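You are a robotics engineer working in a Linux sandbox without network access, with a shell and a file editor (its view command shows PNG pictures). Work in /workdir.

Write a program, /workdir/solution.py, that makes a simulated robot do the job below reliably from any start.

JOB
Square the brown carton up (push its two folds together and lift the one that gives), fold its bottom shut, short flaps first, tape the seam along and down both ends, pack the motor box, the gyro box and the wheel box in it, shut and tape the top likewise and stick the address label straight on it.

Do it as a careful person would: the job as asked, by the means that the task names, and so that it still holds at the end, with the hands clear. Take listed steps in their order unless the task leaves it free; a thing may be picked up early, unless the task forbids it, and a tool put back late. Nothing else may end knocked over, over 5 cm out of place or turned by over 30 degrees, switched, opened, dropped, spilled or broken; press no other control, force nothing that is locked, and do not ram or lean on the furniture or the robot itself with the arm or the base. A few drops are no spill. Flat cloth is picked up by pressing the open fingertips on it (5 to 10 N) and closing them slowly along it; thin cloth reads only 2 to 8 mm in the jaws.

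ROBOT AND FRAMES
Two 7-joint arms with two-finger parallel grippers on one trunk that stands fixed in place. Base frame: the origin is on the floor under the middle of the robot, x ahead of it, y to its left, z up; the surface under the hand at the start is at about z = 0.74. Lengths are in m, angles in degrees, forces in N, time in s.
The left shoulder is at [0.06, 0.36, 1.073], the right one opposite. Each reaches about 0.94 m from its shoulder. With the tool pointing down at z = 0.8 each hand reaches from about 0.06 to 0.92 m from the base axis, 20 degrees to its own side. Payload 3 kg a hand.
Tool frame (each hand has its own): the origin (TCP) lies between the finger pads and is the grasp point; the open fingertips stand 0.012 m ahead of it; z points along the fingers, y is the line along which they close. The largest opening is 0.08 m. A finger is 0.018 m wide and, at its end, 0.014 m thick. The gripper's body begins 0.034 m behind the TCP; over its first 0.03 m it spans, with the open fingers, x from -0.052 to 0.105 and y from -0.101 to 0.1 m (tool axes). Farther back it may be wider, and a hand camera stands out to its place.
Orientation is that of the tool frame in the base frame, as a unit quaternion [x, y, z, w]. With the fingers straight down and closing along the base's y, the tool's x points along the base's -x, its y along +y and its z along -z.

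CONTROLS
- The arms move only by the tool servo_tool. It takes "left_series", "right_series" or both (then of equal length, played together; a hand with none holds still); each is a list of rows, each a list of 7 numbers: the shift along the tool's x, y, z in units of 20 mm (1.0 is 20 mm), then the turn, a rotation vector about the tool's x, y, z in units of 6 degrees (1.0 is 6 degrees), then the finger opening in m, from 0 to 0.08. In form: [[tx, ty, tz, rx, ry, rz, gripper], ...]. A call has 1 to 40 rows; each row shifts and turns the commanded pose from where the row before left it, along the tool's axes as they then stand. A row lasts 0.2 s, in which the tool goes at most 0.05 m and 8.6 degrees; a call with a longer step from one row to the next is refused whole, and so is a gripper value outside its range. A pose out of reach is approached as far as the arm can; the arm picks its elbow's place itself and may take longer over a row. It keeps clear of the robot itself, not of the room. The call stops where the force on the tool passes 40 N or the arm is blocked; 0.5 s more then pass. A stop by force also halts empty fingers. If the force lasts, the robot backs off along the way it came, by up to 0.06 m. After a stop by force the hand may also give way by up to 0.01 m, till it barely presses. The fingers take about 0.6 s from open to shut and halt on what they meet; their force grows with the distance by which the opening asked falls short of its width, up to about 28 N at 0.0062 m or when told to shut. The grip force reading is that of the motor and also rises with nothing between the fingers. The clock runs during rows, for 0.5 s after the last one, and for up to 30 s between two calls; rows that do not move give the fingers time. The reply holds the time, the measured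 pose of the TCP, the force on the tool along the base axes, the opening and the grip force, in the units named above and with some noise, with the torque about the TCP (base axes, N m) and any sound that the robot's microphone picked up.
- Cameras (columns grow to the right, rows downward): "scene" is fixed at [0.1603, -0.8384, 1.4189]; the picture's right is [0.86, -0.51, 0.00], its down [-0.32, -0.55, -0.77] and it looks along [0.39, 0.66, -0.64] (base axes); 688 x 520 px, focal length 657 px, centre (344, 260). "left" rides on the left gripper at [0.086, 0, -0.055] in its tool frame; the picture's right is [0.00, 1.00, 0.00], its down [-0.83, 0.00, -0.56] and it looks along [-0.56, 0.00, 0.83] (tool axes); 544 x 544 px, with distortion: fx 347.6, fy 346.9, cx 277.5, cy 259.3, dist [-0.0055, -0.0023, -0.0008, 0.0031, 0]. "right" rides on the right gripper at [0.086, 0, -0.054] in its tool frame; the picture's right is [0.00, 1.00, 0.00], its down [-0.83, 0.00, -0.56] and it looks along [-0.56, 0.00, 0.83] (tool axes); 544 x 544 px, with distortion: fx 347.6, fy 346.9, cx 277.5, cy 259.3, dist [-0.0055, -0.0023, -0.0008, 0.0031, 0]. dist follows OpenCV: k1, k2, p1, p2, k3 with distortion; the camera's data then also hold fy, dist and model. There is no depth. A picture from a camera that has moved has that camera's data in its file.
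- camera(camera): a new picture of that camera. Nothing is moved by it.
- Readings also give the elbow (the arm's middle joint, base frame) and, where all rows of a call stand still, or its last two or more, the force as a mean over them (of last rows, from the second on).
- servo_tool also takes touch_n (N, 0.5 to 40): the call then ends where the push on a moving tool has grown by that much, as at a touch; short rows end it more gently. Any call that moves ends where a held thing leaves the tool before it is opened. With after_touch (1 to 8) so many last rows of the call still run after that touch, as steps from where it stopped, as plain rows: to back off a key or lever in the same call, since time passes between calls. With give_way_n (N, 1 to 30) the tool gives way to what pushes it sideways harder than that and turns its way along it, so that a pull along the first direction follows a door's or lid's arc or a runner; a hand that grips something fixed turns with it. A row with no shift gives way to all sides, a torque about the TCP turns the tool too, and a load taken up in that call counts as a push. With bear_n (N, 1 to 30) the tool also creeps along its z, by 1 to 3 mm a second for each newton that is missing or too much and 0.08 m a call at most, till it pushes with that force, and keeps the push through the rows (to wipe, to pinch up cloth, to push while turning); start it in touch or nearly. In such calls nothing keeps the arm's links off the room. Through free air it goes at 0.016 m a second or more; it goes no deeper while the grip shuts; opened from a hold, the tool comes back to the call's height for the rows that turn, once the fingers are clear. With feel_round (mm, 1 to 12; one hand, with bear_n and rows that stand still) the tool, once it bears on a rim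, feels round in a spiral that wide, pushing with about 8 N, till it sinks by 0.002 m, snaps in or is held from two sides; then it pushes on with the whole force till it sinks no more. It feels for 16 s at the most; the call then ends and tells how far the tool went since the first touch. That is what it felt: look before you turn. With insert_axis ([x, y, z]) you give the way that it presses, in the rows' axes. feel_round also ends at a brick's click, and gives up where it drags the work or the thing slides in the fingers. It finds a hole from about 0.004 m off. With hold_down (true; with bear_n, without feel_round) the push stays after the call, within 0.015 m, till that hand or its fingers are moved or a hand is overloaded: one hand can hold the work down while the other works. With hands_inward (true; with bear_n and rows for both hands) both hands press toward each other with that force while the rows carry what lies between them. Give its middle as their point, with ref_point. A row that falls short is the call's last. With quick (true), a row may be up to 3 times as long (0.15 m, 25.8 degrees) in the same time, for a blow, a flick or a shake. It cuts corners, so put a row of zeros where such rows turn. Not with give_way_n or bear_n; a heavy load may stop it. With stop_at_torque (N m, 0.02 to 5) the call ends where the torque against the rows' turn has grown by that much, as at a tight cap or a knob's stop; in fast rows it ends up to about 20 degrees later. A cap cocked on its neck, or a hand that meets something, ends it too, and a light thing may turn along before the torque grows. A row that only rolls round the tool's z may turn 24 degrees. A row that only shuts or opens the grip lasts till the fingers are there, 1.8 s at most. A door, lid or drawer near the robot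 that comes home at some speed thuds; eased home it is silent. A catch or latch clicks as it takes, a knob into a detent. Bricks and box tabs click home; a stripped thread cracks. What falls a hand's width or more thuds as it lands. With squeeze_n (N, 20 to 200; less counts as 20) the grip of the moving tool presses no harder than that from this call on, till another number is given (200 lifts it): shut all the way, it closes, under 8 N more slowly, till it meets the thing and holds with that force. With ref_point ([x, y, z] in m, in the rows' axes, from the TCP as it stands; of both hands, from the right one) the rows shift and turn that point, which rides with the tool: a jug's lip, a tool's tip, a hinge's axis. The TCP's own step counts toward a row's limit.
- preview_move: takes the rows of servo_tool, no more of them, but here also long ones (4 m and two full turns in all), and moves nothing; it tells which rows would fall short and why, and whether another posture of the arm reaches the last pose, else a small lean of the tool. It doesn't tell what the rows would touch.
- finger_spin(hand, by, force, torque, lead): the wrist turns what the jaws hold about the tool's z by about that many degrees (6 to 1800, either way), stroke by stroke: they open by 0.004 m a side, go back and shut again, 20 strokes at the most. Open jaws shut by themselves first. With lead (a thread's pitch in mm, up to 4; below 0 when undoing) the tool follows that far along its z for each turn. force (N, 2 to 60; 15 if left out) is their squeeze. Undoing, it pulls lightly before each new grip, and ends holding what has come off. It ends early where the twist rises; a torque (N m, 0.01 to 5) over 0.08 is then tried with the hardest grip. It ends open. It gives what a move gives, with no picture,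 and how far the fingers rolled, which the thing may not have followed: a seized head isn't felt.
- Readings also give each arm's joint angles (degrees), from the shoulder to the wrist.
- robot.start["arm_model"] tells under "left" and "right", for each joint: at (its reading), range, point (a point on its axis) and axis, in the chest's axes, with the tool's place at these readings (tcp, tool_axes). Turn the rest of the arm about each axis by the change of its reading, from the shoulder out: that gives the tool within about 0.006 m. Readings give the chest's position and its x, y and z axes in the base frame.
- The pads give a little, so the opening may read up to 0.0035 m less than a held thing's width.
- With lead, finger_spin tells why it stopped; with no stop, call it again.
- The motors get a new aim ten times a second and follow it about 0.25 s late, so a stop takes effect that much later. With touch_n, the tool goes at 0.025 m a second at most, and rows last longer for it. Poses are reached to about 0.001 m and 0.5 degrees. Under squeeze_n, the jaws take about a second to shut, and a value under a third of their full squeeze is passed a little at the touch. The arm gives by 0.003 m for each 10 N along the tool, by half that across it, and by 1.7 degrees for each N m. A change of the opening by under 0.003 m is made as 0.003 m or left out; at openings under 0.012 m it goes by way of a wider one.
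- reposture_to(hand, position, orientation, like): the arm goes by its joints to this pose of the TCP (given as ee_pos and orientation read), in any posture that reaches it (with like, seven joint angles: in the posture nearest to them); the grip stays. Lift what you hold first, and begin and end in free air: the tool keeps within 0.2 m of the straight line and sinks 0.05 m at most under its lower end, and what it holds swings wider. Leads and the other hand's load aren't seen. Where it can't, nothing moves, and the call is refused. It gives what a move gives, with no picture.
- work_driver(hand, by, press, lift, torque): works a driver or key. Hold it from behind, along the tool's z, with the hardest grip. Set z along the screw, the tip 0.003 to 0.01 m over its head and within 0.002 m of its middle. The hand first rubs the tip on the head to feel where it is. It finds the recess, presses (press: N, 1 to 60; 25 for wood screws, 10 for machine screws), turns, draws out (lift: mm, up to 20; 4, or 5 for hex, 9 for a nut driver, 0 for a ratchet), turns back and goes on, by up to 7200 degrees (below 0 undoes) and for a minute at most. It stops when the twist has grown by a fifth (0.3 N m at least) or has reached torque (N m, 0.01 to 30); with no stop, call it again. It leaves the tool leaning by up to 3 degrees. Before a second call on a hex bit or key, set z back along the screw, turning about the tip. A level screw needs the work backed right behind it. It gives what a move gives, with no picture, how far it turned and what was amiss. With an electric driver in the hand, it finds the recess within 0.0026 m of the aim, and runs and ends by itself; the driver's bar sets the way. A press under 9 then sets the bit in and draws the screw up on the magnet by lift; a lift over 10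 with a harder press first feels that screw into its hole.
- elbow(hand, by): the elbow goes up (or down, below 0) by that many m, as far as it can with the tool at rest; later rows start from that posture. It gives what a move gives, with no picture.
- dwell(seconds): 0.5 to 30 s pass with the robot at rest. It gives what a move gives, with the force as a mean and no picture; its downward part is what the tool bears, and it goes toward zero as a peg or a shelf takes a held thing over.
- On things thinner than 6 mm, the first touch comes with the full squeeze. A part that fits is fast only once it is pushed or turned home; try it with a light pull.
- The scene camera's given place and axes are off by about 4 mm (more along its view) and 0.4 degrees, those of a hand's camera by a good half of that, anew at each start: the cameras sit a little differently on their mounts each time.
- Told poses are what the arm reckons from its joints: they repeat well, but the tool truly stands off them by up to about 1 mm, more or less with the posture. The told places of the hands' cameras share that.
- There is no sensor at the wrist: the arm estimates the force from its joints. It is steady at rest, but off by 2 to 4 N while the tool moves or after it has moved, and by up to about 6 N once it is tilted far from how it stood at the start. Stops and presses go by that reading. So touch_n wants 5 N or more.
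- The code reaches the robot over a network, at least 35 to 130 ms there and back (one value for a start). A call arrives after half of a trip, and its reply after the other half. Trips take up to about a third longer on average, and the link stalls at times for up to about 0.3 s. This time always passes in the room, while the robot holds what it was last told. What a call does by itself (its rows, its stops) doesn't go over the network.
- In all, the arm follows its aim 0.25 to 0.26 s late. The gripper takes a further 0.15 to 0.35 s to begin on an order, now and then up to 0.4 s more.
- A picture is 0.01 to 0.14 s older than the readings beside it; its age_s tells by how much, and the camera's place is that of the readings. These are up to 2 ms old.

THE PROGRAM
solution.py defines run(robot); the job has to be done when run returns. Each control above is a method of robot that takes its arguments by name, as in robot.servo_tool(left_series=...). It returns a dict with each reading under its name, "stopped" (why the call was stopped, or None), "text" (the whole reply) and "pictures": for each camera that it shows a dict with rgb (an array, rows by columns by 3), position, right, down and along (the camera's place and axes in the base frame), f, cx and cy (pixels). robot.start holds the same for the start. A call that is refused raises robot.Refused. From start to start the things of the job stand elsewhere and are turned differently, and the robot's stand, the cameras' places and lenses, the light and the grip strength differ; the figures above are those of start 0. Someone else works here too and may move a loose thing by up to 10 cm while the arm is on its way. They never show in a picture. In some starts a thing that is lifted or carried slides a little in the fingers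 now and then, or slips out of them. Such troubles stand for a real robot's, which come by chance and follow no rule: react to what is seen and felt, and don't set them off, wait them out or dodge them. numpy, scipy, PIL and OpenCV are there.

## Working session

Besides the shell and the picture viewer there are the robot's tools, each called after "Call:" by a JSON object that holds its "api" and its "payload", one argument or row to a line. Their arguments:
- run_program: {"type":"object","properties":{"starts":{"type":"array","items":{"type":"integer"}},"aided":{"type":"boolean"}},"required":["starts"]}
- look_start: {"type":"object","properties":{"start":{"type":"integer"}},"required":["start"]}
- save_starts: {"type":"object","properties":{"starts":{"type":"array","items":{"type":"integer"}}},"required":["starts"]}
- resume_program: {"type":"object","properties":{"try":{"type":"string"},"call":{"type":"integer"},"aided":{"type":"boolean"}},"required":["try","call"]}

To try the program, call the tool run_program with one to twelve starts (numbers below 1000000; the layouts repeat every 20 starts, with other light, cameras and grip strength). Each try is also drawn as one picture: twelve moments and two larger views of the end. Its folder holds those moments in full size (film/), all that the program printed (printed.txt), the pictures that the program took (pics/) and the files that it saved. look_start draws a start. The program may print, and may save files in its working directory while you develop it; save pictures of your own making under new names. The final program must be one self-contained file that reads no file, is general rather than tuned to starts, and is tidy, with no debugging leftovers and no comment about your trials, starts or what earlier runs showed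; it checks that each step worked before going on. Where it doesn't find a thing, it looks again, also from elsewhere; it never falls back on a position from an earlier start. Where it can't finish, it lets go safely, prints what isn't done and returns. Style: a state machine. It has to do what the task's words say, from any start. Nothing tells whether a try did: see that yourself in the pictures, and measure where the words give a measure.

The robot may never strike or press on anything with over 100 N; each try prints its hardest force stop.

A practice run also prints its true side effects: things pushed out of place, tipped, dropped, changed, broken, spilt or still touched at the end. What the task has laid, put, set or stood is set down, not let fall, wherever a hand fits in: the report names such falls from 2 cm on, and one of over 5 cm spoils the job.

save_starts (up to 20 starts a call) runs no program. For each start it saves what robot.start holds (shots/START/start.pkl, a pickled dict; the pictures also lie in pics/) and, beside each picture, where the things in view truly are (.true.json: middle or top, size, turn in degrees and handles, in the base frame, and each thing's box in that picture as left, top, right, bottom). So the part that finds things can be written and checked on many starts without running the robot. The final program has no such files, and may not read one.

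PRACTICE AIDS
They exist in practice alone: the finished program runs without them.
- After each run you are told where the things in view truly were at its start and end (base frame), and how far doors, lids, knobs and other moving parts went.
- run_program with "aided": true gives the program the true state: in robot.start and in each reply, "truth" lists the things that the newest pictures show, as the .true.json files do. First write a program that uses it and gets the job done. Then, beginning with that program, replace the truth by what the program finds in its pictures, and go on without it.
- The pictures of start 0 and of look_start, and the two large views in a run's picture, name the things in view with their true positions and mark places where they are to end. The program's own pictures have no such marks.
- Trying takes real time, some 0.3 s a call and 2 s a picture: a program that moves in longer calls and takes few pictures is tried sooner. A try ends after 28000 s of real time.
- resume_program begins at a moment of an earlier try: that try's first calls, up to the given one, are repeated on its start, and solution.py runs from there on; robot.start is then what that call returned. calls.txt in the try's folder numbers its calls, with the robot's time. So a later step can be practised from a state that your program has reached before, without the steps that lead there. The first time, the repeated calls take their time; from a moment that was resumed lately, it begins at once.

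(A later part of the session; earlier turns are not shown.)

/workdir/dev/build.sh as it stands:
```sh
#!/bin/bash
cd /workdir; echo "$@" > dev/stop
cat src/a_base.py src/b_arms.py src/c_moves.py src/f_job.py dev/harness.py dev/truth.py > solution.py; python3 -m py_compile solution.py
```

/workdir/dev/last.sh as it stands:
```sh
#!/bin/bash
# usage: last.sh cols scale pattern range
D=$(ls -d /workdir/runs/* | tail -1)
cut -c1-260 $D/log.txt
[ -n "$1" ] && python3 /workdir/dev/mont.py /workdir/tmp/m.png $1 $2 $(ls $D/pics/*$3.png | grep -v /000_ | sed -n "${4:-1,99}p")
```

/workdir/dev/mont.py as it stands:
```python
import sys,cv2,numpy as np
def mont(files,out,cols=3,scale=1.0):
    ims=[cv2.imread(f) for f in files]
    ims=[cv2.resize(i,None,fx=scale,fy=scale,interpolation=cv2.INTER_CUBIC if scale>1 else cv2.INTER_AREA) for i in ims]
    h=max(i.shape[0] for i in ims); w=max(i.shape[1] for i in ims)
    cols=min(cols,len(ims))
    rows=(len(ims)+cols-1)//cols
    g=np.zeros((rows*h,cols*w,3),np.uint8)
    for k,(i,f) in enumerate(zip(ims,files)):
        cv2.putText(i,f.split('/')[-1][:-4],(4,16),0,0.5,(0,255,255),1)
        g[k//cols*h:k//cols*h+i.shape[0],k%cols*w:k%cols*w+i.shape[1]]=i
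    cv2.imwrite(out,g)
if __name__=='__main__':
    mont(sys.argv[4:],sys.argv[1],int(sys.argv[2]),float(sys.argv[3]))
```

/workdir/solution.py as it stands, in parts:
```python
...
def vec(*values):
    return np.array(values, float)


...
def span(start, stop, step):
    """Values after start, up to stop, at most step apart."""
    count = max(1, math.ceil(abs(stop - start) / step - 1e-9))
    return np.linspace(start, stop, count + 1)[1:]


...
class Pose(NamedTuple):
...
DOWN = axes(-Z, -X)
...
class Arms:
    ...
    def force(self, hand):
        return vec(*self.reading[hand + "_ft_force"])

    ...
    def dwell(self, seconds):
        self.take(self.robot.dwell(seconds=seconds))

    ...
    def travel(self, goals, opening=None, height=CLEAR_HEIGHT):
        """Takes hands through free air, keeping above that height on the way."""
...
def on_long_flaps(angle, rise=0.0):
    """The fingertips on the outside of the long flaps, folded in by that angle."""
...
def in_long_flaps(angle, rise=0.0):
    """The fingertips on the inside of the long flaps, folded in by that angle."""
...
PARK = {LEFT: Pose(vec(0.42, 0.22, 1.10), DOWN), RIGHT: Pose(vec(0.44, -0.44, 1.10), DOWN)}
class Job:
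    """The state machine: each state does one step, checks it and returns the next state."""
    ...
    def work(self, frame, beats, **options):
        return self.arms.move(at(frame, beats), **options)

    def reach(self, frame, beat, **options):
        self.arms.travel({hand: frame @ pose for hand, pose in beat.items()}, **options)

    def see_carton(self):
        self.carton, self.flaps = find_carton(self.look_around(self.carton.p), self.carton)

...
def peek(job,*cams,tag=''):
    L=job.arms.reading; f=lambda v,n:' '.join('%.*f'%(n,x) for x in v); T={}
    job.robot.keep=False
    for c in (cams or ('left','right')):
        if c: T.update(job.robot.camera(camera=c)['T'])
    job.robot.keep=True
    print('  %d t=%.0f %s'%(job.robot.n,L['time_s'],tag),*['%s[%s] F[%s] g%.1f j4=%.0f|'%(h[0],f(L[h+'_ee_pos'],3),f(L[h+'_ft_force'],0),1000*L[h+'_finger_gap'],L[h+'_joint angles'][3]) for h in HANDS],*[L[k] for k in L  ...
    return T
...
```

```bash
cd /workdir; dev/last.sh
```

```text
== survey call 1 t=1
   truth  lw=2 | C [0.498, -0.112, 0.742] yaw -95.0 tilt 0
   truth  lw=2 | C [0.498, -0.112, 0.742] yaw -95.0 tilt 0
   gun [0.59, -0.449, 0.769] -9.0 0
== square_up call 5 t=4
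level 0.0023300653076279657
  14 t=31  l[0.514 0.082 0.987] F[0 2 2] g40.2 j4=129| r[0.493 -0.164 0.854] F[-1 -0 3] g39.8 j4=145|  lw=132.7
  16 t=42  l[0.514 0.082 0.987] F[0 2 2] g40.2 j4=129| r[0.493 -0.165 0.855] F[-1 -0 2] g40.2 j4=145|  lw=132.6
  18 t=44  l[0.514 0.082 0.987] F[1 2 2] g40.2 j4=129| r[0.486 -0.242 0.886] F[-0 2 4] g40.2 j4=150|  lw=97
== stand_up call 20 t=47
   truth  lw=88.7 | C [0.495, -0.148, 0.742] yaw -95.0 tilt 0
== turn_to_bench call 32 t=74
   truth  lw=89.9 | C [0.45, -0.17, 0.853] yaw -90.0 tilt 90
== fold_short_flaps call 43 t=94
   truth  lw=86.6 | C [0.51, -0.102, 0.853] yaw -166.0 tilt 90
  52 t=109  l[0.433 -0.192 0.891] F[4 -1 4] g55.4 j4=103| r[0.614 -0.147 0.890] F[-1 0 5] g55.0 j4=99|  lbf=102.8 lw=87.8 rbf=102.9 | C [0.511, -0.101, 0.853] yaw -164.0 tilt 90
  55 t=111  l[0.430 -0.193 0.879] F[2 -0 5] g55.4 j4=103| r[0.615 -0.147 0.878] F[-1 -1 4] g55.0 j4=98|  lbf=119.9 lw=87.8 rbf=126.8 | C [0.511, -0.101, 0.853] yaw -164.0 tilt 90
  58 t=132  l[0.430 -0.193 0.878] F[2 -0 5] g55.4 j4=103| r[0.616 -0.147 0.877] F[-2 -1 3] g55.0 j4=98|  lbf=120.4 lw=87.8 rbf=127.9 | C [0.511, -0.101, 0.853] yaw -164.0 tilt 90
  61 t=134  l[0.430 -0.193 0.947] F[1 -1 -1] g55.0 j4=103| r[0.615 -0.148 0.948] F[-1 -0 -0] g55.0 j4=97|  lbf=72.2 lw=87.9 rbf=76.9 | C [0.51, -0.101, 0.853] yaw -165.0 tilt 90
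== fold_long_flaps call 64 t=140
   truth  lbf=72.2 lw=87.9 rbf=76.9 | C [0.51, -0.101, 0.853] yaw -165.0 tilt 90
  72 t=149  l[0.488 -0.102 0.954] F[-7 19 5] g60.1 j4=123| r[0.566 -0.236 0.954] F[7 -19 1] g59.7 j4=129|  bbf=11.8 fbf=9.3 lbf=72.6 lw=89.5 rbf=77 | C [0.511, -0.103, 0.853] yaw -165.0 tilt 90
   STOP 73 stopped in row 3 (left hand): the force on the tool passed its limit at 43 N (the readings are from after the stop); the commanded pose is now the measured one
Traceback (most recent call last):
  File "solution.py", line 684, in run
    try: state=state()
               ~~~~~^^
  File "solution.py", line 516, in fold_long_flaps
    self.work(carton, [on_long_flaps(angle) for angle in span(last, a, 5)]); last = a; peek(self)
    ~~~~~~~~~^^^^^^^^^^^^^^^^^^^^^^^^^^^^^^^^^^^^^^^^^^^^^^^^^^^^^^^^^^^^^^
  File "solution.py", line 422, in work
    return self.arms.move(at(frame, beats), **options)
           ~~~~~~~~~~~~~~^^^^^^^^^^^^^^^^^^^^^^^^^^^^^
  File "solution.py", line 224, in move
    return self.play(paths, **options)
           ~~~~~~~~~^^^^^^^^^^^^^^^^^^
  File "solution.py", line 205, in play
    raise Trouble("a move was stopped: " + stopped.split(";")[0].split(" (the")[0])
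<run_path>.Trouble: a move was stopped: stopped in row 3 (left hand): the force on the tool passed its limit at 43 N

  76 t=150  l[0.488 -0.103 0.953] F[2 6 1] g60.1 j4=122| r[0.567 -0.238 0.955] F[1 -5 -1] g59.7 j4=129|  bbf=10.3 fbf=9.4 lw=89.7 | C [0.51, -0.104, 0.853] yaw -165.0 tilt 90
```

```bash
cd /workdir; cat > dev/x1.py <<'E'
def xp(self):
    arms=self.arms
    self.see_carton(); carton=self.carton
    self.reach(carton,in_long_flaps(16,0.05),opening=0.06)
    self.work(carton,[in_long_flaps(16)],step=0.01); peek(self,tag='in')
    self.work(carton,[in_long_flaps(a) for a in span(16,-45,5)]); peek(self,tag='45')
    self.work(carton,[in_long_flaps(a) for a in span(-45,-85,5)]); peek(self,tag='85')
    arms.dwell(5)
    self.work(carton,[in_long_flaps(a) for a in span(-85,-15,8)]+[in_long_flaps(-15,0.06)]); peek(self,tag='rest')
    self.see_carton(); carton=self.carton
    arms.travel({RIGHT:PARK[RIGHT]})
    arms.travel({LEFT:carton@Pose(vec(0.027,0,0.1),DOWN)},opening=0.05)
    for z in (0.06,0.04,0.03,0.02,0.015,0.01,0.005):
        self.work(carton,[{LEFT:Pose(vec(0.027,0,z),DOWN)}],step=0.005); peek(self,'left','right',tag='z%g'%z)
        if arms.force(LEFT)[2]>22: break
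    self.robot.camera(camera='scene')
    self.work(carton,[{LEFT:Pose(vec(0.027,0,0.16),DOWN)}],step=0.02)
    self.see_carton(); carton=self.carton
    first = min(self.flaps["left"], self.flaps["right"]) - 14
    self.reach(carton, on_long_flaps(first, 0.07), opening=0.06)
    self.work(carton, [on_long_flaps(first)], step=0.02); last=first
    for a in (0,30,60):
        self.work(carton, [on_long_flaps(angle) for angle in span(last, a, 5)]); peek(self,tag='fold %d'%a); arms.dwell(4)
        self.work(carton, [on_long_flaps(angle) for angle in span(a, a/2-25, 8)]); last=a/2-25; peek(self,tag='rest')
Job.fold_short_flaps=xp
E
dev/build.sh; cat dev/x1.py >> solution.py
```

```text
(no output)
```

Call:
{"api": "resume_program", "payload": {
  "try": "025_start6",
  "call": 43,
  "aided": true
}}

```text
start 6: the program ran to its end; ended at 173 s after 71 calls; force stops 0; side effects: parcel front bottom is still touched; picture: runs/026_start6/film.png
truly, at the start (base frame, m): brown carton middle [0.498, -0.112, 0.742], turned -95.0 degrees; motor box middle [0.377, 0.095, 0.758], turned -157.0 degrees; brown carton inside top [0.46, -0.108, 0.811], turned -95.0 degrees; gyro box middle [0.496, 0.084, 0.753], turned 31.0 degrees; wheel box middle [0.512, 0.195, 0.755], turned -133.0 degrees; address label middle [0.63, 0.109, 0.815], turned -59.0 degrees; label feeder middle [0.663, 0.128, 0.777], turned -59.0 degrees; brown carton back wall middle [0.486, -0.246, 0.75], turned to 178.0 degrees (shut 90.0, open 0.0); brown carton right wall middle [0.483, -0.274, 0.744], turned to 2.0 degrees (shut 90.0, open 0.0); brown carton back bottom flap middle [0.407, -0.238, 0.75], turned to 0.0 degrees (shut 90.0, open 0.0); brown carton right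 bottom flap middle [0.408, -0.266, 0.744], turned to -0.0 degrees (shut 90.0, open 0.0); brown carton back top flap middle [0.564, -0.253, 0.75], turned to 0.0 degrees (shut 90.0, open 0.0); brown carton right top flap middle [0.558, -0.28, 0.744], turned to -0.0 degrees (shut 90.0, open 0.0); brown carton front bottom flap middle [0.42, -0.104, 0.742], turned to 0.0 degrees (shut 90.0, open 0.0); brown carton left wall middle [0.501, -0.084, 0.748], turned to 2.0 degrees (shut 90.0, open 0.0); brown carton front top flap middle [0.577, -0.119, 0.742], turned to 0.0 degrees (shut 90.0, open 0.0)
truly, at the end (base frame, m): brown carton middle [0.502, -0.102, 0.863], turned -166.0 degrees; address label middle [0.63, 0.109, 0.815], turned -59.0 degrees; brown carton front bottom flap middle [0.503, -0.106, 0.942], turned to -4.7 degrees (shut 90.0, open 0.0); brown carton left bottom flap middle [0.576, -0.152, 0.933], turned to -1.4 degrees (shut 90.0, open 0.0); brown carton back bottom flap middle [0.458, -0.237, 0.932], turned to 3.4 degrees (shut 90.0, open 0.0); brown carton left wall middle [0.574, -0.145, 0.858], turned to 56.3 degrees (shut 90.0, open 0.0); brown carton right bottom flap middle [0.386, -0.196, 0.933], turned to -1.5 degrees (shut 90.0, open 0.0); brown carton back wall middle [0.457, -0.233, 0.853], turned to 123.7 degrees (shut 90.0, open 0.0); brown carton right wall middle [0.386, -0.19, 0.858], turned to 56.3 degrees (shut 90.0, open 0.0); brown carton front top flap middle [0.5, -0.095, 0.784], turned to -1.0 degrees (shut 90.0, open 0.0); brown carton left top flap middle [0.572, -0.139, 0.783], turned to -0.0 degrees (shut 90.0, open 0.0); brown carton back top flap middle [0.456, -0.226, 0.774], turned to -0.7 degrees (shut 90.0,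 open 0.0); brown carton right top flap middle [0.384, -0.183, 0.783], turned to -0.0 degrees (shut 90.0, open 0.0); red tape gun middle [0.59, -0.449, 0.769], turned -9.0 degrees; label feeder middle [0.663, 0.128, 0.777], turned -59.0 degrees; carton leaflet middle [0.874, -0.14, 0.873], turned -90.0 degrees
truly, parts that move: brown carton back wall turns from 90 (shut) to 0 (open) degrees: 178 at the start, 47.3 to 178 on the way, 123.7 at the end; brown carton right wall turns from 90 (shut) to 0 (open) degrees: 2 at the start, 2 to 132.7 on the way, 56.3 at the end; brown carton back bottom flap turns from 90 (shut) to 0 (open) degrees: 0 at the start, -83.4 to 17 on the way, 3.4 at the end; brown carton right bottom flap turns from 90 (shut) to 0 (open) degrees: -0 at the start, -12.9 to -0 on the way, -1.5 at the end; brown carton back top flap turns from 90 (shut) to 0 (open) degrees: 0 at the start, -1.4 to 0.6 on the way, -0.7 at the end; brown carton right top flap turns from 90 (shut) to 0 (open) degrees: -0 at the start, -0 to -0 on the way, -0 at the end; brown carton front bottom flap turns from 90 (shut) to 0 (open) degrees: 0 at the start, -83.4 to 7.2 on the way, -4.7 at the end; brown carton left wall turns from 90 (shut) to 0 (open) degrees: 2 at the start, 2 to 132.7 on the way, 56.3 at the end
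```

```bash
cd /workdir; dev/last.sh
```

```text
resumed /workdir/runs/025_start6/ck_043_fold_short_flaps.pkl
   truth  lw=86.6 | C [0.51, -0.102, 0.853] yaw -166.0 tilt 90
  50 t=102 in l[0.491 -0.127 0.961] F[-0 0 -0] g60.1 j4=117| r[0.554 -0.214 0.962] F[-1 -0 0] g59.7 j4=132|  lw=86.6 | C [0.51, -0.102, 0.853] yaw -166.0 tilt 90
  53 t=105 45 l[0.479 -0.081 0.951] F[2 -5 4] g60.1 j4=126| r[0.566 -0.261 0.950] F[-4 4 4] g60.1 j4=130|  bbf=-43.2 fbf=-41.1 lw=87.1 | C [0.51, -0.101, 0.853] yaw -166.0 tilt 90
  56 t=107 85 l[0.476 -0.064 0.920] F[0 0 6] g59.7 j4=129| r[0.570 -0.277 0.920] F[0 -2 4] g59.7 j4=130|  bbf=-83.2 fbf=-83.2 lw=87 | C [0.51, -0.102, 0.853] yaw -166.0 tilt 90
  60 t=116 rest l[0.486 -0.101 1.021] F[-0 1 -1] g60.1 j4=120| r[0.560 -0.239 1.022] F[-0 -0 -1] g59.7 j4=128|  bbf=-47.5 fbf=-47.5 lw=86.9 | C [0.51, -0.102, 0.853] yaw -166.0 tilt 90
   truth  bbf=-47.5 fbf=-47.5 lw=86.9 | C [0.51, -0.102, 0.853] yaw -166.0 tilt 90
  68 t=127 z0.06 l[0.548 -0.163 0.913] F[1 -1 2] g49.9 j4=85| r[0.439 -0.441 1.100] F[0 -1 -0] g80.0 j4=142|  bbf=-47.5 fbf=-47.5 lw=86.9 | C [0.51, -0.102, 0.853] yaw -166.0 tilt 90
  71 t=128 z0.04 l[0.548 -0.163 0.892] F[-0 0 -0] g49.9 j4=85| r[0.439 -0.441 1.100] F[0 -1 0] g80.0 j4=142|  bbf=-47.5 fbf=-47.5 lw=86.9 | C [0.51, -0.102, 0.853] yaw -166.0 tilt 90
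  74 t=130 z0.03 l[0.548 -0.163 0.885] F[0 1 4] g49.9 j4=85| r[0.439 -0.441 1.101] F[0 -1 -0] g80.0 j4=142|  bbf=-49 fbf=-51.3 lw=86.9 | C [0.51, -0.102, 0.853] yaw -166.0 tilt 90
  77 t=131 z0.02 l[0.549 -0.164 0.878] F[1 0 8] g49.9 j4=85| r[0.439 -0.441 1.101] F[0 -1 -0] g80.0 j4=142|  bbf=-60.1 fbf=-60.5 lw=86.9 | C [0.51, -0.102, 0.853] yaw -166.0 tilt 90
  80 t=132 z0.015 l[0.549 -0.165 0.875] F[-1 0 12] g49.9 j4=85| r[0.439 -0.441 1.101] F[0 -1 -0] g80.0 j4=142|  bbf=-66.1 fbf=-66.8 lw=86.9 | C [0.51, -0.102, 0.853] yaw -166.0 tilt 90
  83 t=133 z0.01 l[0.550 -0.165 0.872] F[0 1 14] g49.9 j4=85| r[0.439 -0.441 1.101] F[0 -1 -0] g80.0 j4=142|  bbf=-72.2 fbf=-73 lw=86.9 | C [0.51, -0.102, 0.853] yaw -166.0 tilt 90
  86 t=134 z0.005 l[0.550 -0.165 0.870] F[-0 2 18] g49.9 j4=85| r[0.439 -0.441 1.101] F[0 -1 -0] g80.0 j4=142|  bbf=-78.1 fbf=-78.6 lw=86.9 | C [0.51, -0.102, 0.853] yaw -166.0 tilt 90
   truth  bbf=-47.5 fbf=-47.5 lw=86.9 | C [0.509, -0.101, 0.853] yaw -166.0 tilt 90
  96 t=147 fold 0 l[0.482 -0.091 0.954] F[2 5 0] g60.1 j4=125| r[0.561 -0.247 0.955] F[-0 -5 -2] g60.1 j4=131|  bbf=-21.7 fbf=-17.4 lw=52.5 | C [0.536, -0.11, 0.86] yaw -164.0 tilt 87
  100 t=153 rest l[0.476 -0.072 0.947] F[1 2 -0] g60.1 j4=129| r[0.566 -0.267 0.949] F[0 -2 -1] g59.7 j4=130|  bbf=-31 fbf=-29.8 lw=62.8 | C [0.525, -0.109, 0.853] yaw -169.0 tilt 89
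  103 t=156 fold 30 l[0.488 -0.114 0.952] F[1 6 3] g60.1 j4=121| r[0.556 -0.225 0.952] F[-1 -6 4] g60.1 j4=131|  bbf=14.2 fbf=6 ftf=2.1 lw=51.5 rbf=-6.2 | C [0.531, -0.113, 0.853] yaw -162.0 tilt 90
  107 t=162 rest l[0.480 -0.084 0.953] F[1 1 0] g60.1 j4=127| r[0.563 -0.254 0.954] F[-1 0 0] g59.7 j4=130|  fbf=-7.7 lw=66.6 | C [0.504, -0.104, 0.853] yaw -166.0 tilt 90
  110 t=166 fold 60 l[0.495 -0.132 0.939] F[3 9 9] g59.7 j4=118| r[0.551 -0.206 0.937] F[-2 -9 7] g60.1 j4=132|  bbf=17 fbf=7.2 ftf=-4.1 lbf=-4.4 lw=28.1 rbf=-12.8 | C [0.554, -0.125, 0.853] yaw -161.0 tilt 90
  114 t=173 rest l[0.483 -0.096 0.955] F[1 2 -0] g60.1 j4=124| r[0.560 -0.242 0.956] F[0 1 -2] g59.7 j4=131|  bbf=3.4 fbf=-4.7 lw=56.3 | C [0.502, -0.102, 0.863] yaw -166.0 tilt 95
```

```bash
cd /workdir; ls; wc -l src/* dev/*; cat src/a_base.py src/b_arms.py
```

```text
__pycache__
dev
pics
runs
shots
solution.py
src
start0
tmp
   123 src/a_base.py
   132 src/b_arms.py
   141 src/c_moves.py
   188 src/f_job.py
   120 dev/base1.py
     3 dev/build.sh
    21 dev/e1.py
    70 dev/e10.py
    90 dev/e11.py
   114 dev/e12.py
   136 dev/e13.py
   138 dev/e14.py
   132 dev/e15.py
    21 dev/e16.py
    28 dev/e2.py
    32 dev/e3.py
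    29 dev/e4.py
    22 dev/e5.py
    38 dev/e6.py
    23 dev/e7.py
    13 dev/e8.py
    17 dev/e9.py
    67 dev/harness.py
    56 dev/kin.py
     5 dev/last.sh
   145 dev/lib0.py
    14 dev/maps.py
    14 dev/mont.py
     1 dev/stop
    35 dev/truth.py
    39 dev/vis.py
    25 dev/x1.py
  2032 total
"""Square, shut, tape, pack, close and label a carton with two arms."""

import math
from typing import NamedTuple

import cv2
import numpy as np
from scipy.optimize import least_squares, minimize
from scipy.spatial.transform import Rotation

# ---------------------------------------------------------------- geometry

X, Y, Z = np.eye(3)
ORIGIN = np.zeros(3)


def vec(*values):
    return np.array(values, float)


def unit(v):
    return v / np.linalg.norm(v)


def sin(degrees):
    return math.sin(math.radians(degrees))


def cos(degrees):
    return math.cos(math.radians(degrees))


def wrap(degrees, period=360):
    """The equal angle nearest to zero."""
    return (degrees + period / 2) % period - period / 2


def heading(v):
    return math.degrees(math.atan2(v[1], v[0]))


def span(start, stop, step):
    """Values after start, up to stop, at most step apart."""
    count = max(1, math.ceil(abs(stop - start) / step - 1e-9))
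    return np.linspace(start, stop, count + 1)[1:]


def turned(axis, degrees):
    return cv2.Rodrigues(axis * math.radians(degrees))[0]


def axes(z, x):
    """The orientation with that z axis and its x axis nearest to x."""
    z = unit(z)
    x = unit(x - z * (x @ z))
    return np.column_stack([x, np.cross(z, x), z])


class Pose(NamedTuple):
    p: np.ndarray
    R: np.ndarray

    def __call__(self, points):
        return self.p + np.asarray(points) @ self.R.T

    def __matmul__(self, other):
        return Pose(self(other.p), self.R @ other.R)

    def inverse(self):
        return Pose(-self.p @ self.R, self.R.T)

    def shifted(self, shift):
        return Pose(self.p + shift, self.R)

    def blend(self, other, share):
        turn = Rotation.from_matrix(self.R.T @ other.R).as_rotvec()
        return Pose(self.p + share * (other.p - self.p), self.R @ cv2.Rodrigues(share * turn)[0])

    def angle_to(self, other):
        return math.degrees(math.acos(np.clip((np.trace(self.R.T @ other.R) - 1) / 2, -1, 1)))

    @property
    def yaw(self):
        return heading(self.R[:, 0])


def place(x, y, z, yaw=0.0):
    return Pose(vec(x, y, z), turned(Z, yaw))


def twist(axis, degrees):
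    return Pose(ORIGIN, turned(axis, degrees))


def put(own, point, R):
    """The pose with orientation R whose own point lies at point."""
    return Pose(point - R @ own, R)


# ---------------------------------------------------------------- the things

TABLE = 0.74

# The carton's frame lies in the middle of its walls, x along the seam, z toward the end in work.
LENGTH, WIDTH = 0.095, 0.0675  # half of the inside
BOARD = 0.0035
FLAP = 0.067
SHORT_HINGE, LONG_HINGE, LID = 0.0415, 0.0455, 0.049
ON_FLAPS, ON_BOTTOM = TABLE + 0.113, TABLE + LID
FLAT_LENGTH, FLAT_WIDTH = LENGTH + WIDTH, 0.1115

BOXES = {"wheel box": vec(0.086, 0.045, 0.030), "motor box": vec(0.068, 0.048, 0.036),
         "gyro box": vec(0.060, 0.042, 0.026)}

# The gun's frame lies where its handle is gripped, x toward the roller, y toward the roll.
GUN_HEIGHT = TABLE + 0.029
ROLLER = vec(0.194, -0.033, 0)
ROLL = vec(0.0875, 0.0265, 0)


class Trouble(Exception):
    """A step did not go as it should."""


# ---------------------------------------------------------------- the arms

HANDS = LEFT, RIGHT = "left", "right"
SIDE = {LEFT: 1, RIGHT: -1}
SHOULDER = {hand: vec(0.06, 0.36 * SIDE[hand], 1.073) for hand in HANDS}
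DOWN = axes(-Z, -X)
WRIST_MIDDLE = -45
CLEAR_HEIGHT = 1.04


def lean_and_spin(R):
    """Splits an orientation into a lean from the vertical and a spin from DOWN."""
    axis = np.cross(-Z, R[:, 2])
    size = np.linalg.norm(axis)
    lean = axis / size * math.atan2(size, -R[2, 2]) if size > 1e-9 else ORIGIN
    return lean, heading(-cv2.Rodrigues(-lean)[0] @ R[:, 0])


def wrist_angle(hand, pose, near=WRIST_MIDDLE):
    """About what the last joint reads at that pose, and the spin that goes with it."""
    bearing = heading(pose.p - SHOULDER[hand])
    angle = near + wrap(SIDE[hand] * (lean_and_spin(pose.R)[1] - bearing) - near)
    return angle, bearing + SIDE[hand] * angle


class Arms:
    """Moves the hands through poses given in the base frame."""

    def __init__(self, robot):
        self.robot = robot
        self.reading = robot.start
        self.aim = {hand: self.pose(hand) for hand in HANDS}
        self.opening = {hand: float(np.clip(self.gap(hand), 0, 0.08)) for hand in HANDS}
        self.heard = ""

    def pose(self, hand):
        turn = Rotation.from_quat(self.reading[hand + "_orientation"])
        return Pose(vec(*self.reading[hand + "_ee_pos"]), turn.as_matrix())

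    def gap(self, hand):
        return self.reading[hand + "_finger_gap"]

    def force(self, hand):
        return vec(*self.reading[hand + "_ft_force"])

    def take(self, reading):
        self.reading = reading
        self.heard += " ".join(str(value) for key, value in reading.items() if "heard" in key)

    def dwell(self, seconds):
        self.take(self.robot.dwell(seconds=seconds))

    def settle(self, hands=HANDS):
        """Takes the measured poses for the commanded ones."""
        for hand in hands:
            self.aim[hand] = self.pose(hand)

    def rows(self, hand, poses):
        rows, last = [], self.aim[hand]
        for pose in poses:
            step = last.inverse() @ pose
            turn = Rotation.from_matrix(step.R).as_rotvec(degrees=True)
            rows.append([*map(float, step.p / 0.02), *map(float, turn / 6), self.opening[hand]])
            last = pose
        return rows

    def play(self, paths, **options):
        """One row for each pose. Tells whether a touch that was asked for ended it."""
        count = len(next(iter(paths.values())))
        for first in range(0, count, 40):
            part = {hand: path[first:first + 40] for hand, path in paths.items()}
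            series = {hand + "_series": self.rows(hand, path) for hand, path in part.items()}
            self.take(self.robot.servo_tool(**series, **options))
            self.aim.update({hand: path[-1] for hand, path in part.items()})
            stopped = self.reading["stopped"]
            if stopped and "touch_n" in options and "changed by" in stopped:
                self.settle(paths)
                return True
            if stopped:
                self.settle()
                raise Trouble("a move was stopped: " + stopped.split(";")[0].split(" (the")[0])
            if "out of reach" in self.reading["text"]:
                self.settle(paths)
                raise Trouble("a pose was out of reach")
        return False

    def move(self, ways, opening=None, step=0.04, turn=8, **options):
        """Straight lines from pose to pose; with two hands, their poses are reached together."""
        if opening is not None:
            self.opening.update({hand: float(opening) for hand in ways})
        paths = {hand: [] for hand in ways}
        now = {hand: self.aim[hand] for hand in ways}
        for goals in zip(*ways.values()):
            goals = dict(zip(ways, goals))
            size = max(max(np.linalg.norm(goal.p - now[hand].p) / step, goal.angle_to(now[hand]) / turn)
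                       for hand, goal in goals.items())
            for hand, goal in goals.items():
                paths[hand] += [now[hand].blend(goal, share) for share in span(0, 1, 1 / max(size, 1))]
            now = goals
        return self.play(paths, **options)

    def shift(self, hands, by, **options):
        return self.move({hand: [self.aim[hand].shifted(by)] for hand in hands}, **options)

    def grip(self, hand, opening, **options):
        self.move({hand: [self.aim[hand]]}, opening=opening, **options)

    def flight(self, hand, goal, height):
        """Up, over and down, turning the way that the wrist allows."""
        start = self.aim[hand]
        spins = (wrist_angle(hand, start, self.reading[hand + "_joint angles"][6])[1],
                 wrist_angle(hand, goal)[1])
        leans = lean_and_spin(start.R)[0], lean_and_spin(goal.R)[0]
        ends = [pose.shifted(Z * max(0, height - pose.p[2])) for pose in (start, goal)]
        size = max(np.linalg.norm(ends[1].p - ends[0].p) / 0.045,
                   math.hypot(spins[1] - spins[0], math.degrees(np.linalg.norm(leans[1] - leans[0]))) / 7.5)
        over = [Pose(ends[0].p + share * (ends[1].p - ends[0].p),
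                     cv2.Rodrigues(leans[0] + share * (leans[1] - leans[0]))[0]
                     @ turned(Z, spins[0] + share * (spins[1] - spins[0])) @ DOWN)
                for share in span(0, 1, 1 / max(size, 1))]
        return [ends[0]], over, [goal]

    def travel(self, goals, opening=None, height=CLEAR_HEIGHT):
        """Takes hands through free air, keeping above that height on the way."""
        ways = {hand: [] for hand in goals}
        for legs in zip(*(self.flight(hand, goal, height) for hand, goal in goals.items())):
            count = max(map(len, legs))
            for hand, leg in zip(goals, legs):
                ways[hand] += leg + leg[-1:] * (count - len(leg))
        self.move(ways, opening=opening, step=0.048, turn=8.4)
```

```bash
cd /workdir; cat src/c_moves.py src/f_job.py
```

```text
# ---------------------------------------------------------------- where the hands go
# Each function gives hand poses in the frame of the thing that is worked on.

NEAR_EDGE, FAR_EDGE = vec(0.009, 0, 0.012), vec(-0.009, 0, 0.012)  # of the fingertips, as from the camera
GUN_GRIP = Pose(ORIGIN, np.diag([-1.0, 1, -1]))


def leaning(push, degrees, camera):
    """Fingers down and tipped toward push; camera tells the side on which the camera rides."""
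    return axes(push * sin(degrees) - Z * cos(degrees), camera)


def at(frame, beats):
    """Turns a list of {hand: pose in that frame} into {hand: list of poses in the base frame}."""
    return {hand: [frame @ beat[hand] for beat in beats] for hand in beats[0]}


def backstop(rise=0.0):
    """The left fingertips behind the flat carton's left fold."""
    return put(FAR_EDGE, vec(-FLAT_LENGTH - 0.0075, 0, rise), leaning(X, 5, -X))


def at_fold(x, z):
    """The right fingertips at the flat carton's right fold."""
    return put(NEAR_EDGE, vec(x, 0, z), leaning(-X, 20, -X))


def opening_arc(angle):
    """Where the right fold is led while the walls stand at that angle, and how the backstop rises.

    Past the ride angle the left wall leans on the left hand's body, and the carton slides away from it.
    """
    ride, arm = 49.7, 0.0625
    leaned = np.clip(angle, ride, 98)
    x = 0.138 + 2 * WIDTH * (cos(angle) - 1) + np.interp(angle, (10, 30), (0, 0.008)) + arm * (cos(ride) - cos(leaned))
    z = 0.0082 + 2 * WIDTH * (sin(angle) - 0.035) - np.interp(angle, (50, 60), (0, 0.002))
    return x, z, arm * (sin(leaned) - sin(ride))


def tube_clamp(gap):
    """Both hands on the end walls of the squared tube, which lies with its top flaps toward y."""
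    down = (Y - Z) / math.sqrt(2)
    return {hand: put(NEAR_EDGE, 0.035 * Z - inward * (LENGTH + BOARD + gap),
                      axes(inward * sin(55) + down * cos(55), inward))
            for hand, inward in ((LEFT, X), (RIGHT, -X))}


def flap_pinch(rise=0.0):
    """The right hand astride the upright right long flap."""
    return Pose(vec(0, -WIDTH - BOARD / 2, LONG_HINGE + FLAP - 0.016 + rise), DOWN)


SHORT_OPENING = 0.055


def on_short_flaps(inside, height):
    """Each hand astride an end wall, its inner fingertip that far inside and above the hinge."""
    beat = {}
    for hand, inward in ((LEFT, X), (RIGHT, -X)):
        R = leaning(inward, 18, SIDE[hand] * Y)
        finger = vec(0, math.copysign(SHORT_OPENING / 2, R[:, 1] @ inward), 0.012)
        beat[hand] = put(finger, inward * (inside - LENGTH) + Z * (SHORT_HINGE + height), R)
    return beat


def on_long_flaps(angle, rise=0.0):
    """The fingertips on the outside of the long flaps, folded in by that angle."""
    beat = {}
    for hand in HANDS:
        inward = -SIDE[hand] * Y
        R = leaning(inward, 22, -inward)
        along, face = inward * sin(angle) + Z * cos(angle), Z * sin(angle) - inward * cos(angle)
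        reach = FLAP * along + 0.019 * R[:, 2] if angle < -22 else 0.048 * along
        point = -inward * WIDTH + Z * (LONG_HINGE + rise) + reach + BOARD * face - SIDE[hand] * 0.02 * X
        beat[hand] = put(FAR_EDGE, point, R)
    return beat


def in_long_flaps(angle, rise=0.0):
    """The fingertips on the inside of the long flaps, folded in by that angle."""
    beat = {}
    for hand in HANDS:
        inward = -SIDE[hand] * Y
        point = (-inward * WIDTH + Z * (LONG_HINGE + rise) - SIDE[hand] * 0.02 * X
                 + 0.05 * (inward * sin(angle) + Z * cos(angle)))
        beat[hand] = put(NEAR_EDGE, point, leaning(inward, 20, -inward))
    return beat


def across_seam(rise):
    """The left fingertips on both long flaps, near the robot's end."""
    return Pose(vec(-0.065, 0, LID + 0.012 + rise), DOWN)


def beside_seam(rise):
    """The left fingertips on the left edge of the lid, out of the gun's way."""
    return put(NEAR_EDGE, vec(-0.01, 0.058, LID + rise), leaning(-Y, 30, Y))


def gun_at(x, z, lean):
    """The gun with its roller there, running toward the robot, its handle leaning back by that angle."""
    nose, roll = -Z * cos(lean) - X * sin(lean), X * cos(lean) - Z * sin(lean)
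    return put(ROLLER, vec(x, 0, z), np.column_stack([nose, roll, np.cross(nose, roll)]))


def gun_way(*stations):
    """Poses of the gun through stations of (x, z, lean), close enough to keep the roller on its line."""
    poses = []
    for start, stop in zip(stations, stations[1:]):
        start, stop = vec(*start), vec(*stop)
        size = max(math.hypot(*(stop - start)[:2]) / 0.007, abs(stop[2] - start[2]) / 3, 1)
        poses += [gun_at(*(start + share * (stop - start))) for share in span(0, 1, 1 / size)]
    return poses


def side_clamp(lean, gap):
    """Both hands on the long walls of the carton standing upright, leaning from above by that angle.

    With a lean below 0 they lean from below, and the fingertips' other edge bears.
    """
    beat = {}
    for hand in HANDS:
        inward = -SIDE[hand] * Y
        R = axes(inward * cos(lean) - Z * sin(lean), Z)
        edge, height = (NEAR_EDGE, 0.022) if lean >= 0 else (FAR_EDGE, 0.004)
        beat[hand] = put(edge, height * Z - inward * (WIDTH + BOARD + gap), R)
    return beat


CAMERA = Pose(vec(0.086, 0, -0.055), Rotation.from_matrix(
    np.column_stack([Y, vec(-0.828, 0, -0.561), vec(-0.561, 0, 0.828)])).as_matrix())


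def viewpoint(target, bearing, elevation, distance):
    """The hand whose camera sees the target from that bearing, clear of its own fingers."""
    back = vec(cos(bearing), sin(bearing), 0)
    eye = target + distance * (back * cos(elevation) + Z * sin(elevation))
    along = -back * cos(elevation - 8) - Z * sin(elevation - 8)
    return Pose(eye, axes(along, np.cross(back, Z))) @ CAMERA.inverse()


# ---------------------------------------------------------------- the job

PARK = {LEFT: Pose(vec(0.42, 0.22, 1.10), DOWN), RIGHT: Pose(vec(0.44, -0.44, 1.10), DOWN)}


class Job:
    """The state machine: each state does one step, checks it and returns the next state."""

    def __init__(self, robot):
        self.robot = robot
        self.arms = Arms(robot)
        self.end = "bottom"
        self.bench = place(0.52, -0.17, 0, 14)

    # -- helpers

    def look(self, poses):
        self.arms.travel(poses, opening=0.08)
        return [View(self.robot.camera(camera=hand), hand) for hand in poses]

    def look_around(self, target, distance=0.33):
        return self.look({hand: viewpoint(target, 130 * SIDE[hand], 48, distance) for hand in HANDS})

    def work(self, frame, beats, **options):
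        return self.arms.move(at(frame, beats), **options)

    def reach(self, frame, beat, **options):
        self.arms.travel({hand: frame @ pose for hand, pose in beat.items()}, **options)

    def see_carton(self):
        self.carton, self.flaps = find_carton(self.look_around(self.carton.p), self.carton)

    # -- states

    def survey(self):
        views = self.look({hand: viewpoint(vec(0.5, y, TABLE), 180, 65, 0.45) for hand, y in ((LEFT, 0.05), (RIGHT, -0.33))})
        self.flat = find_flat(views)
        self.gun = find_gun(views)
        return self.square_up

    def square_up(self):
        arms, flat = self.arms, self.flat
        start = {LEFT: backstop(0.007), RIGHT: at_fold(FLAT_LENGTH + 0.01, 0.0082)}
        self.reach(flat, {hand: pose.shifted(0.05 * Z) for hand, pose in start.items()}, opening=0.04)
        self.work(flat, [start], step=0.02)
        self.work(flat, [{LEFT: backstop(-0.007)}], step=0.002, touch_n=6)
        level = (flat.inverse() @ arms.aim[LEFT]).p[2] - backstop().p[2] + 0.0003
        print("level", level)
        self.work(flat, [{LEFT: backstop(level), RIGHT: at_fold(0.138, 0.0082)}], step=0.004)
        beats = [{LEFT: backstop(level + rise), RIGHT: at_fold(x, z)} for x, z, rise in map(opening_arc, span(2, 98, 2))]
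        self.work(flat, beats[:24])
        self.work(flat, beats[24:])
        away = [beats[-1][LEFT].shifted(by) for by in (-0.02 * X, -0.03 * X + 0.08 * Z, -0.08 * X + 0.22 * Z)]
        self.work(flat, [{LEFT: pose} for pose in away])
        bend = lambda angles: [{RIGHT: at_fold(*opening_arc(angle)[:2])} for angle in angles]
        self.work(flat, bend(span(98, 130, 2))); peek(self, 'left')
        arms.dwell(10); peek(self, 'left')
        self.work(flat, bend(span(130, 90, 5))); peek(self, 'left')
        arms.shift([RIGHT], flat.R @ vec(0.02, 0, 0.05), step=0.01)
        self.tube = flat @ place(-0.03, 0, 0.071)
        return self.stand_up

    def stand_up(self):
        arms = self.arms
        self.tube, angle = find_tube(self.look_around(self.tube.p), self.tube)
        tube = self.tube
        self.reach(tube.shifted(0.1 * Z), tube_clamp(0.04), opening=0.03)
        self.work(tube, [tube_clamp(0.02)])
        self.work(tube, [tube_clamp(-0.004)], step=0.004)
        self.work(tube.shifted(0.08 * Z), [tube_clamp(-0.004)], step=0.01)
        goal = place(*self.bench.p[:2], ON_FLAPS, -90)
        ways = [tube.shifted(0.08 * Z).blend(goal.shifted(0.04 * Z), share) @ twist(X, -90 * share) for share in span(0, 1, 1 / 18)]
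        arms.move({hand: [frame @ pose for frame in ways] for hand, pose in tube_clamp(-0.004).items()})
        stood = goal @ twist(X, -90)
        self.work(stood, [tube_clamp(-0.004)], step=0.006)
        self.work(stood, [tube_clamp(0.03)], step=0.006)
        self.work(stood.shifted(0.15 * Z), [tube_clamp(0.05)])
        self.carton = goal @ twist(Z, 180)
        return self.turn_to_bench

    def turn_to_bench(self):
        arms = self.arms
        self.see_carton()
        carton, goal = self.carton, self.bench.shifted(ON_FLAPS * Z)
        arms.travel({LEFT: PARK[LEFT], RIGHT: carton @ flap_pinch(0.06)}, opening=0.03)
        self.work(carton, [{RIGHT: flap_pinch()}], step=0.02)
        arms.grip(RIGHT, 0)
        arms.move({RIGHT: [carton.blend(goal, share) @ flap_pinch(0.012) for share in np.linspace(0, 1, 14)]})
        self.work(goal, [{RIGHT: flap_pinch()}], step=0.004)
        arms.grip(RIGHT, 0.025)
        self.work(goal, [{RIGHT: flap_pinch(0.07)}])
        self.carton = goal
        return self.fold_short_flaps

    def fold_short_flaps(self):
        arms = self.arms
        self.see_carton()
        carton = self.carton
        arms.travel({LEFT: PARK[LEFT], RIGHT: carton @ on_short_flaps(-0.018, 0.1)[RIGHT]}, opening=SHORT_OPENING)
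        arms.travel({LEFT: carton @ on_short_flaps(-0.018, 0.1)[LEFT]})
        self.work(carton, [on_short_flaps(-0.016, 0.042)], step=0.02)
        self.work(carton, [on_short_flaps(0.03, 0.042), on_short_flaps(0.03, -0.01)], step=0.006); peek(self)
        self.work(carton, [on_short_flaps(0.028, -0.022)], step=0.004); peek(self)
        arms.dwell(20); peek(self)
        self.work(carton, [on_short_flaps(0.03, -0.01), on_short_flaps(0.03, 0.05)], step=0.008); peek(self)
        self.work(carton, [on_short_flaps(-0.01, 0.1)])
        arms.travel({LEFT: PARK[LEFT]})
        return self.fold_long_flaps

    def fold_long_flaps(self):
        arms = self.arms
        self.see_carton()
        carton = self.carton
        first = min(self.flaps["left"], self.flaps["right"]) - 14
        self.reach(carton, on_long_flaps(first, 0.07), opening=0.06)
        self.work(carton, [on_long_flaps(first)], step=0.02)
        last = first
        for a in (20, 40, 60, 92):
            self.work(carton, [on_long_flaps(angle) for angle in span(last, a, 5)]); last = a; peek(self)
        arms.dwell(4)
        self.work(carton, [on_long_flaps(angle) for angle in span(92, 30, 10)] + [on_long_flaps(25, 0.08)])
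        return self.take_gun

    def take_gun(self):
        arms = self.arms
        self.see_carton()
        carton = self.carton
        self.gun = find_gun(self.look({RIGHT: viewpoint(self.gun(0.06 * X), 180, 62, 0.36)}))
        hand = self.gun @ GUN_GRIP
        arms.travel({LEFT: carton @ across_seam(0.08), RIGHT: hand.shifted(0.06 * Z)}, opening=0.05)
        arms.move({LEFT: [carton @ across_seam(-0.007)], RIGHT: [hand]}, step=0.006)
        arms.grip(RIGHT, 0)
        arms.shift([RIGHT], 0.05 * Z, step=0.02)
        self.hold = GUN_GRIP
        return self.tape

    def tape(self):
        arms, carton = self.arms, self.carton
        end, top = LENGTH + BOARD, LID

        def run(*stations):
            arms.move({RIGHT: [carton @ pose @ self.hold for pose in gun_way(*stations)]})
            peek(self, None)

        above = carton @ gun_at(end + 0.035, top + 0.07, 20) @ self.hold
        arms.travel({RIGHT: above.shifted(-0.2 * carton.R[:, 1])}, height=1.1)
        arms.move({RIGHT: [above, carton @ gun_at(end + 0.025, top - 0.055, 20) @ self.hold]}, step=0.025)
        press = 0.008
        corner = [(end + press * cos(a), top + press * sin(a), 20) for a in range(0, 91, 15)]
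        run((end + 0.025, top - 0.055, 20), (end + press, top - 0.055, 20))
        run((end + press, top - 0.055, 20), *corner)
        run(corner[-1], (end - 0.04, top + press, 30), (end - 0.075, top + press, 30))
        self.work(carton, [{LEFT: across_seam(0.05)}], step=0.015)
        self.work(carton, [{LEFT: across_seam(0.05).shifted(0.12 * Y)}, {LEFT: beside_seam(0.04).shifted(0.05 * Y)}, {LEFT: beside_seam(0.01)}], opening=0.08)
        self.work(carton, [{LEFT: beside_seam(-0.01)}], step=0.005)
        return self.tape2

    def tape2(self):
        arms, carton = self.arms, self.carton
        end, top, press = LENGTH + BOARD, LID, 0.008

        def run(*stations):
            arms.move({RIGHT: [carton @ pose @ self.hold for pose in gun_way(*stations)]})
            peek(self, None)
        run((end - 0.075, top + press, 30), (-end + 0.03, top + press, -20), (-end, top + press, -45))
        run(*[(-end - press * sin(a), top + press * cos(a), -45 - a / 18) for a in range(0, 91, 15)])
        for k in range(3):
            run((-end - press, top - 0.02 * k, -50), (-end - press, top - 0.02 * (k + 1), -50))
        for a in (-50, -45, -40, -35, -30):
            run((-end - press, top - 0.06, a), (-end - press, top - 0.06, a + 5))
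            if 'snap' in arms.heard: break
        run((-end - press, top - 0.06, a + 5), (-end - 0.04, top - 0.06, a + 5))
        arms.shift([RIGHT], 0.12 * Z)
        self.work(carton, [{LEFT: beside_seam(0.05)}])
        return self.put_gun_back

    def put_gun_back(self):
        arms = self.arms
        hand = self.gun @ self.hold
        arms.move({RIGHT: [arms.aim[RIGHT].shifted(vec(0.1, -0.15, 0))]})
        arms.travel({LEFT: PARK[LEFT], RIGHT: hand.shifted(0.06 * Z)}, height=1.1)
        arms.move({RIGHT: [hand]}, step=0.008)
        arms.grip(RIGHT, 0.05)
        arms.shift([RIGHT], 0.08 * Z)
        self.see_carton()
        return None
```

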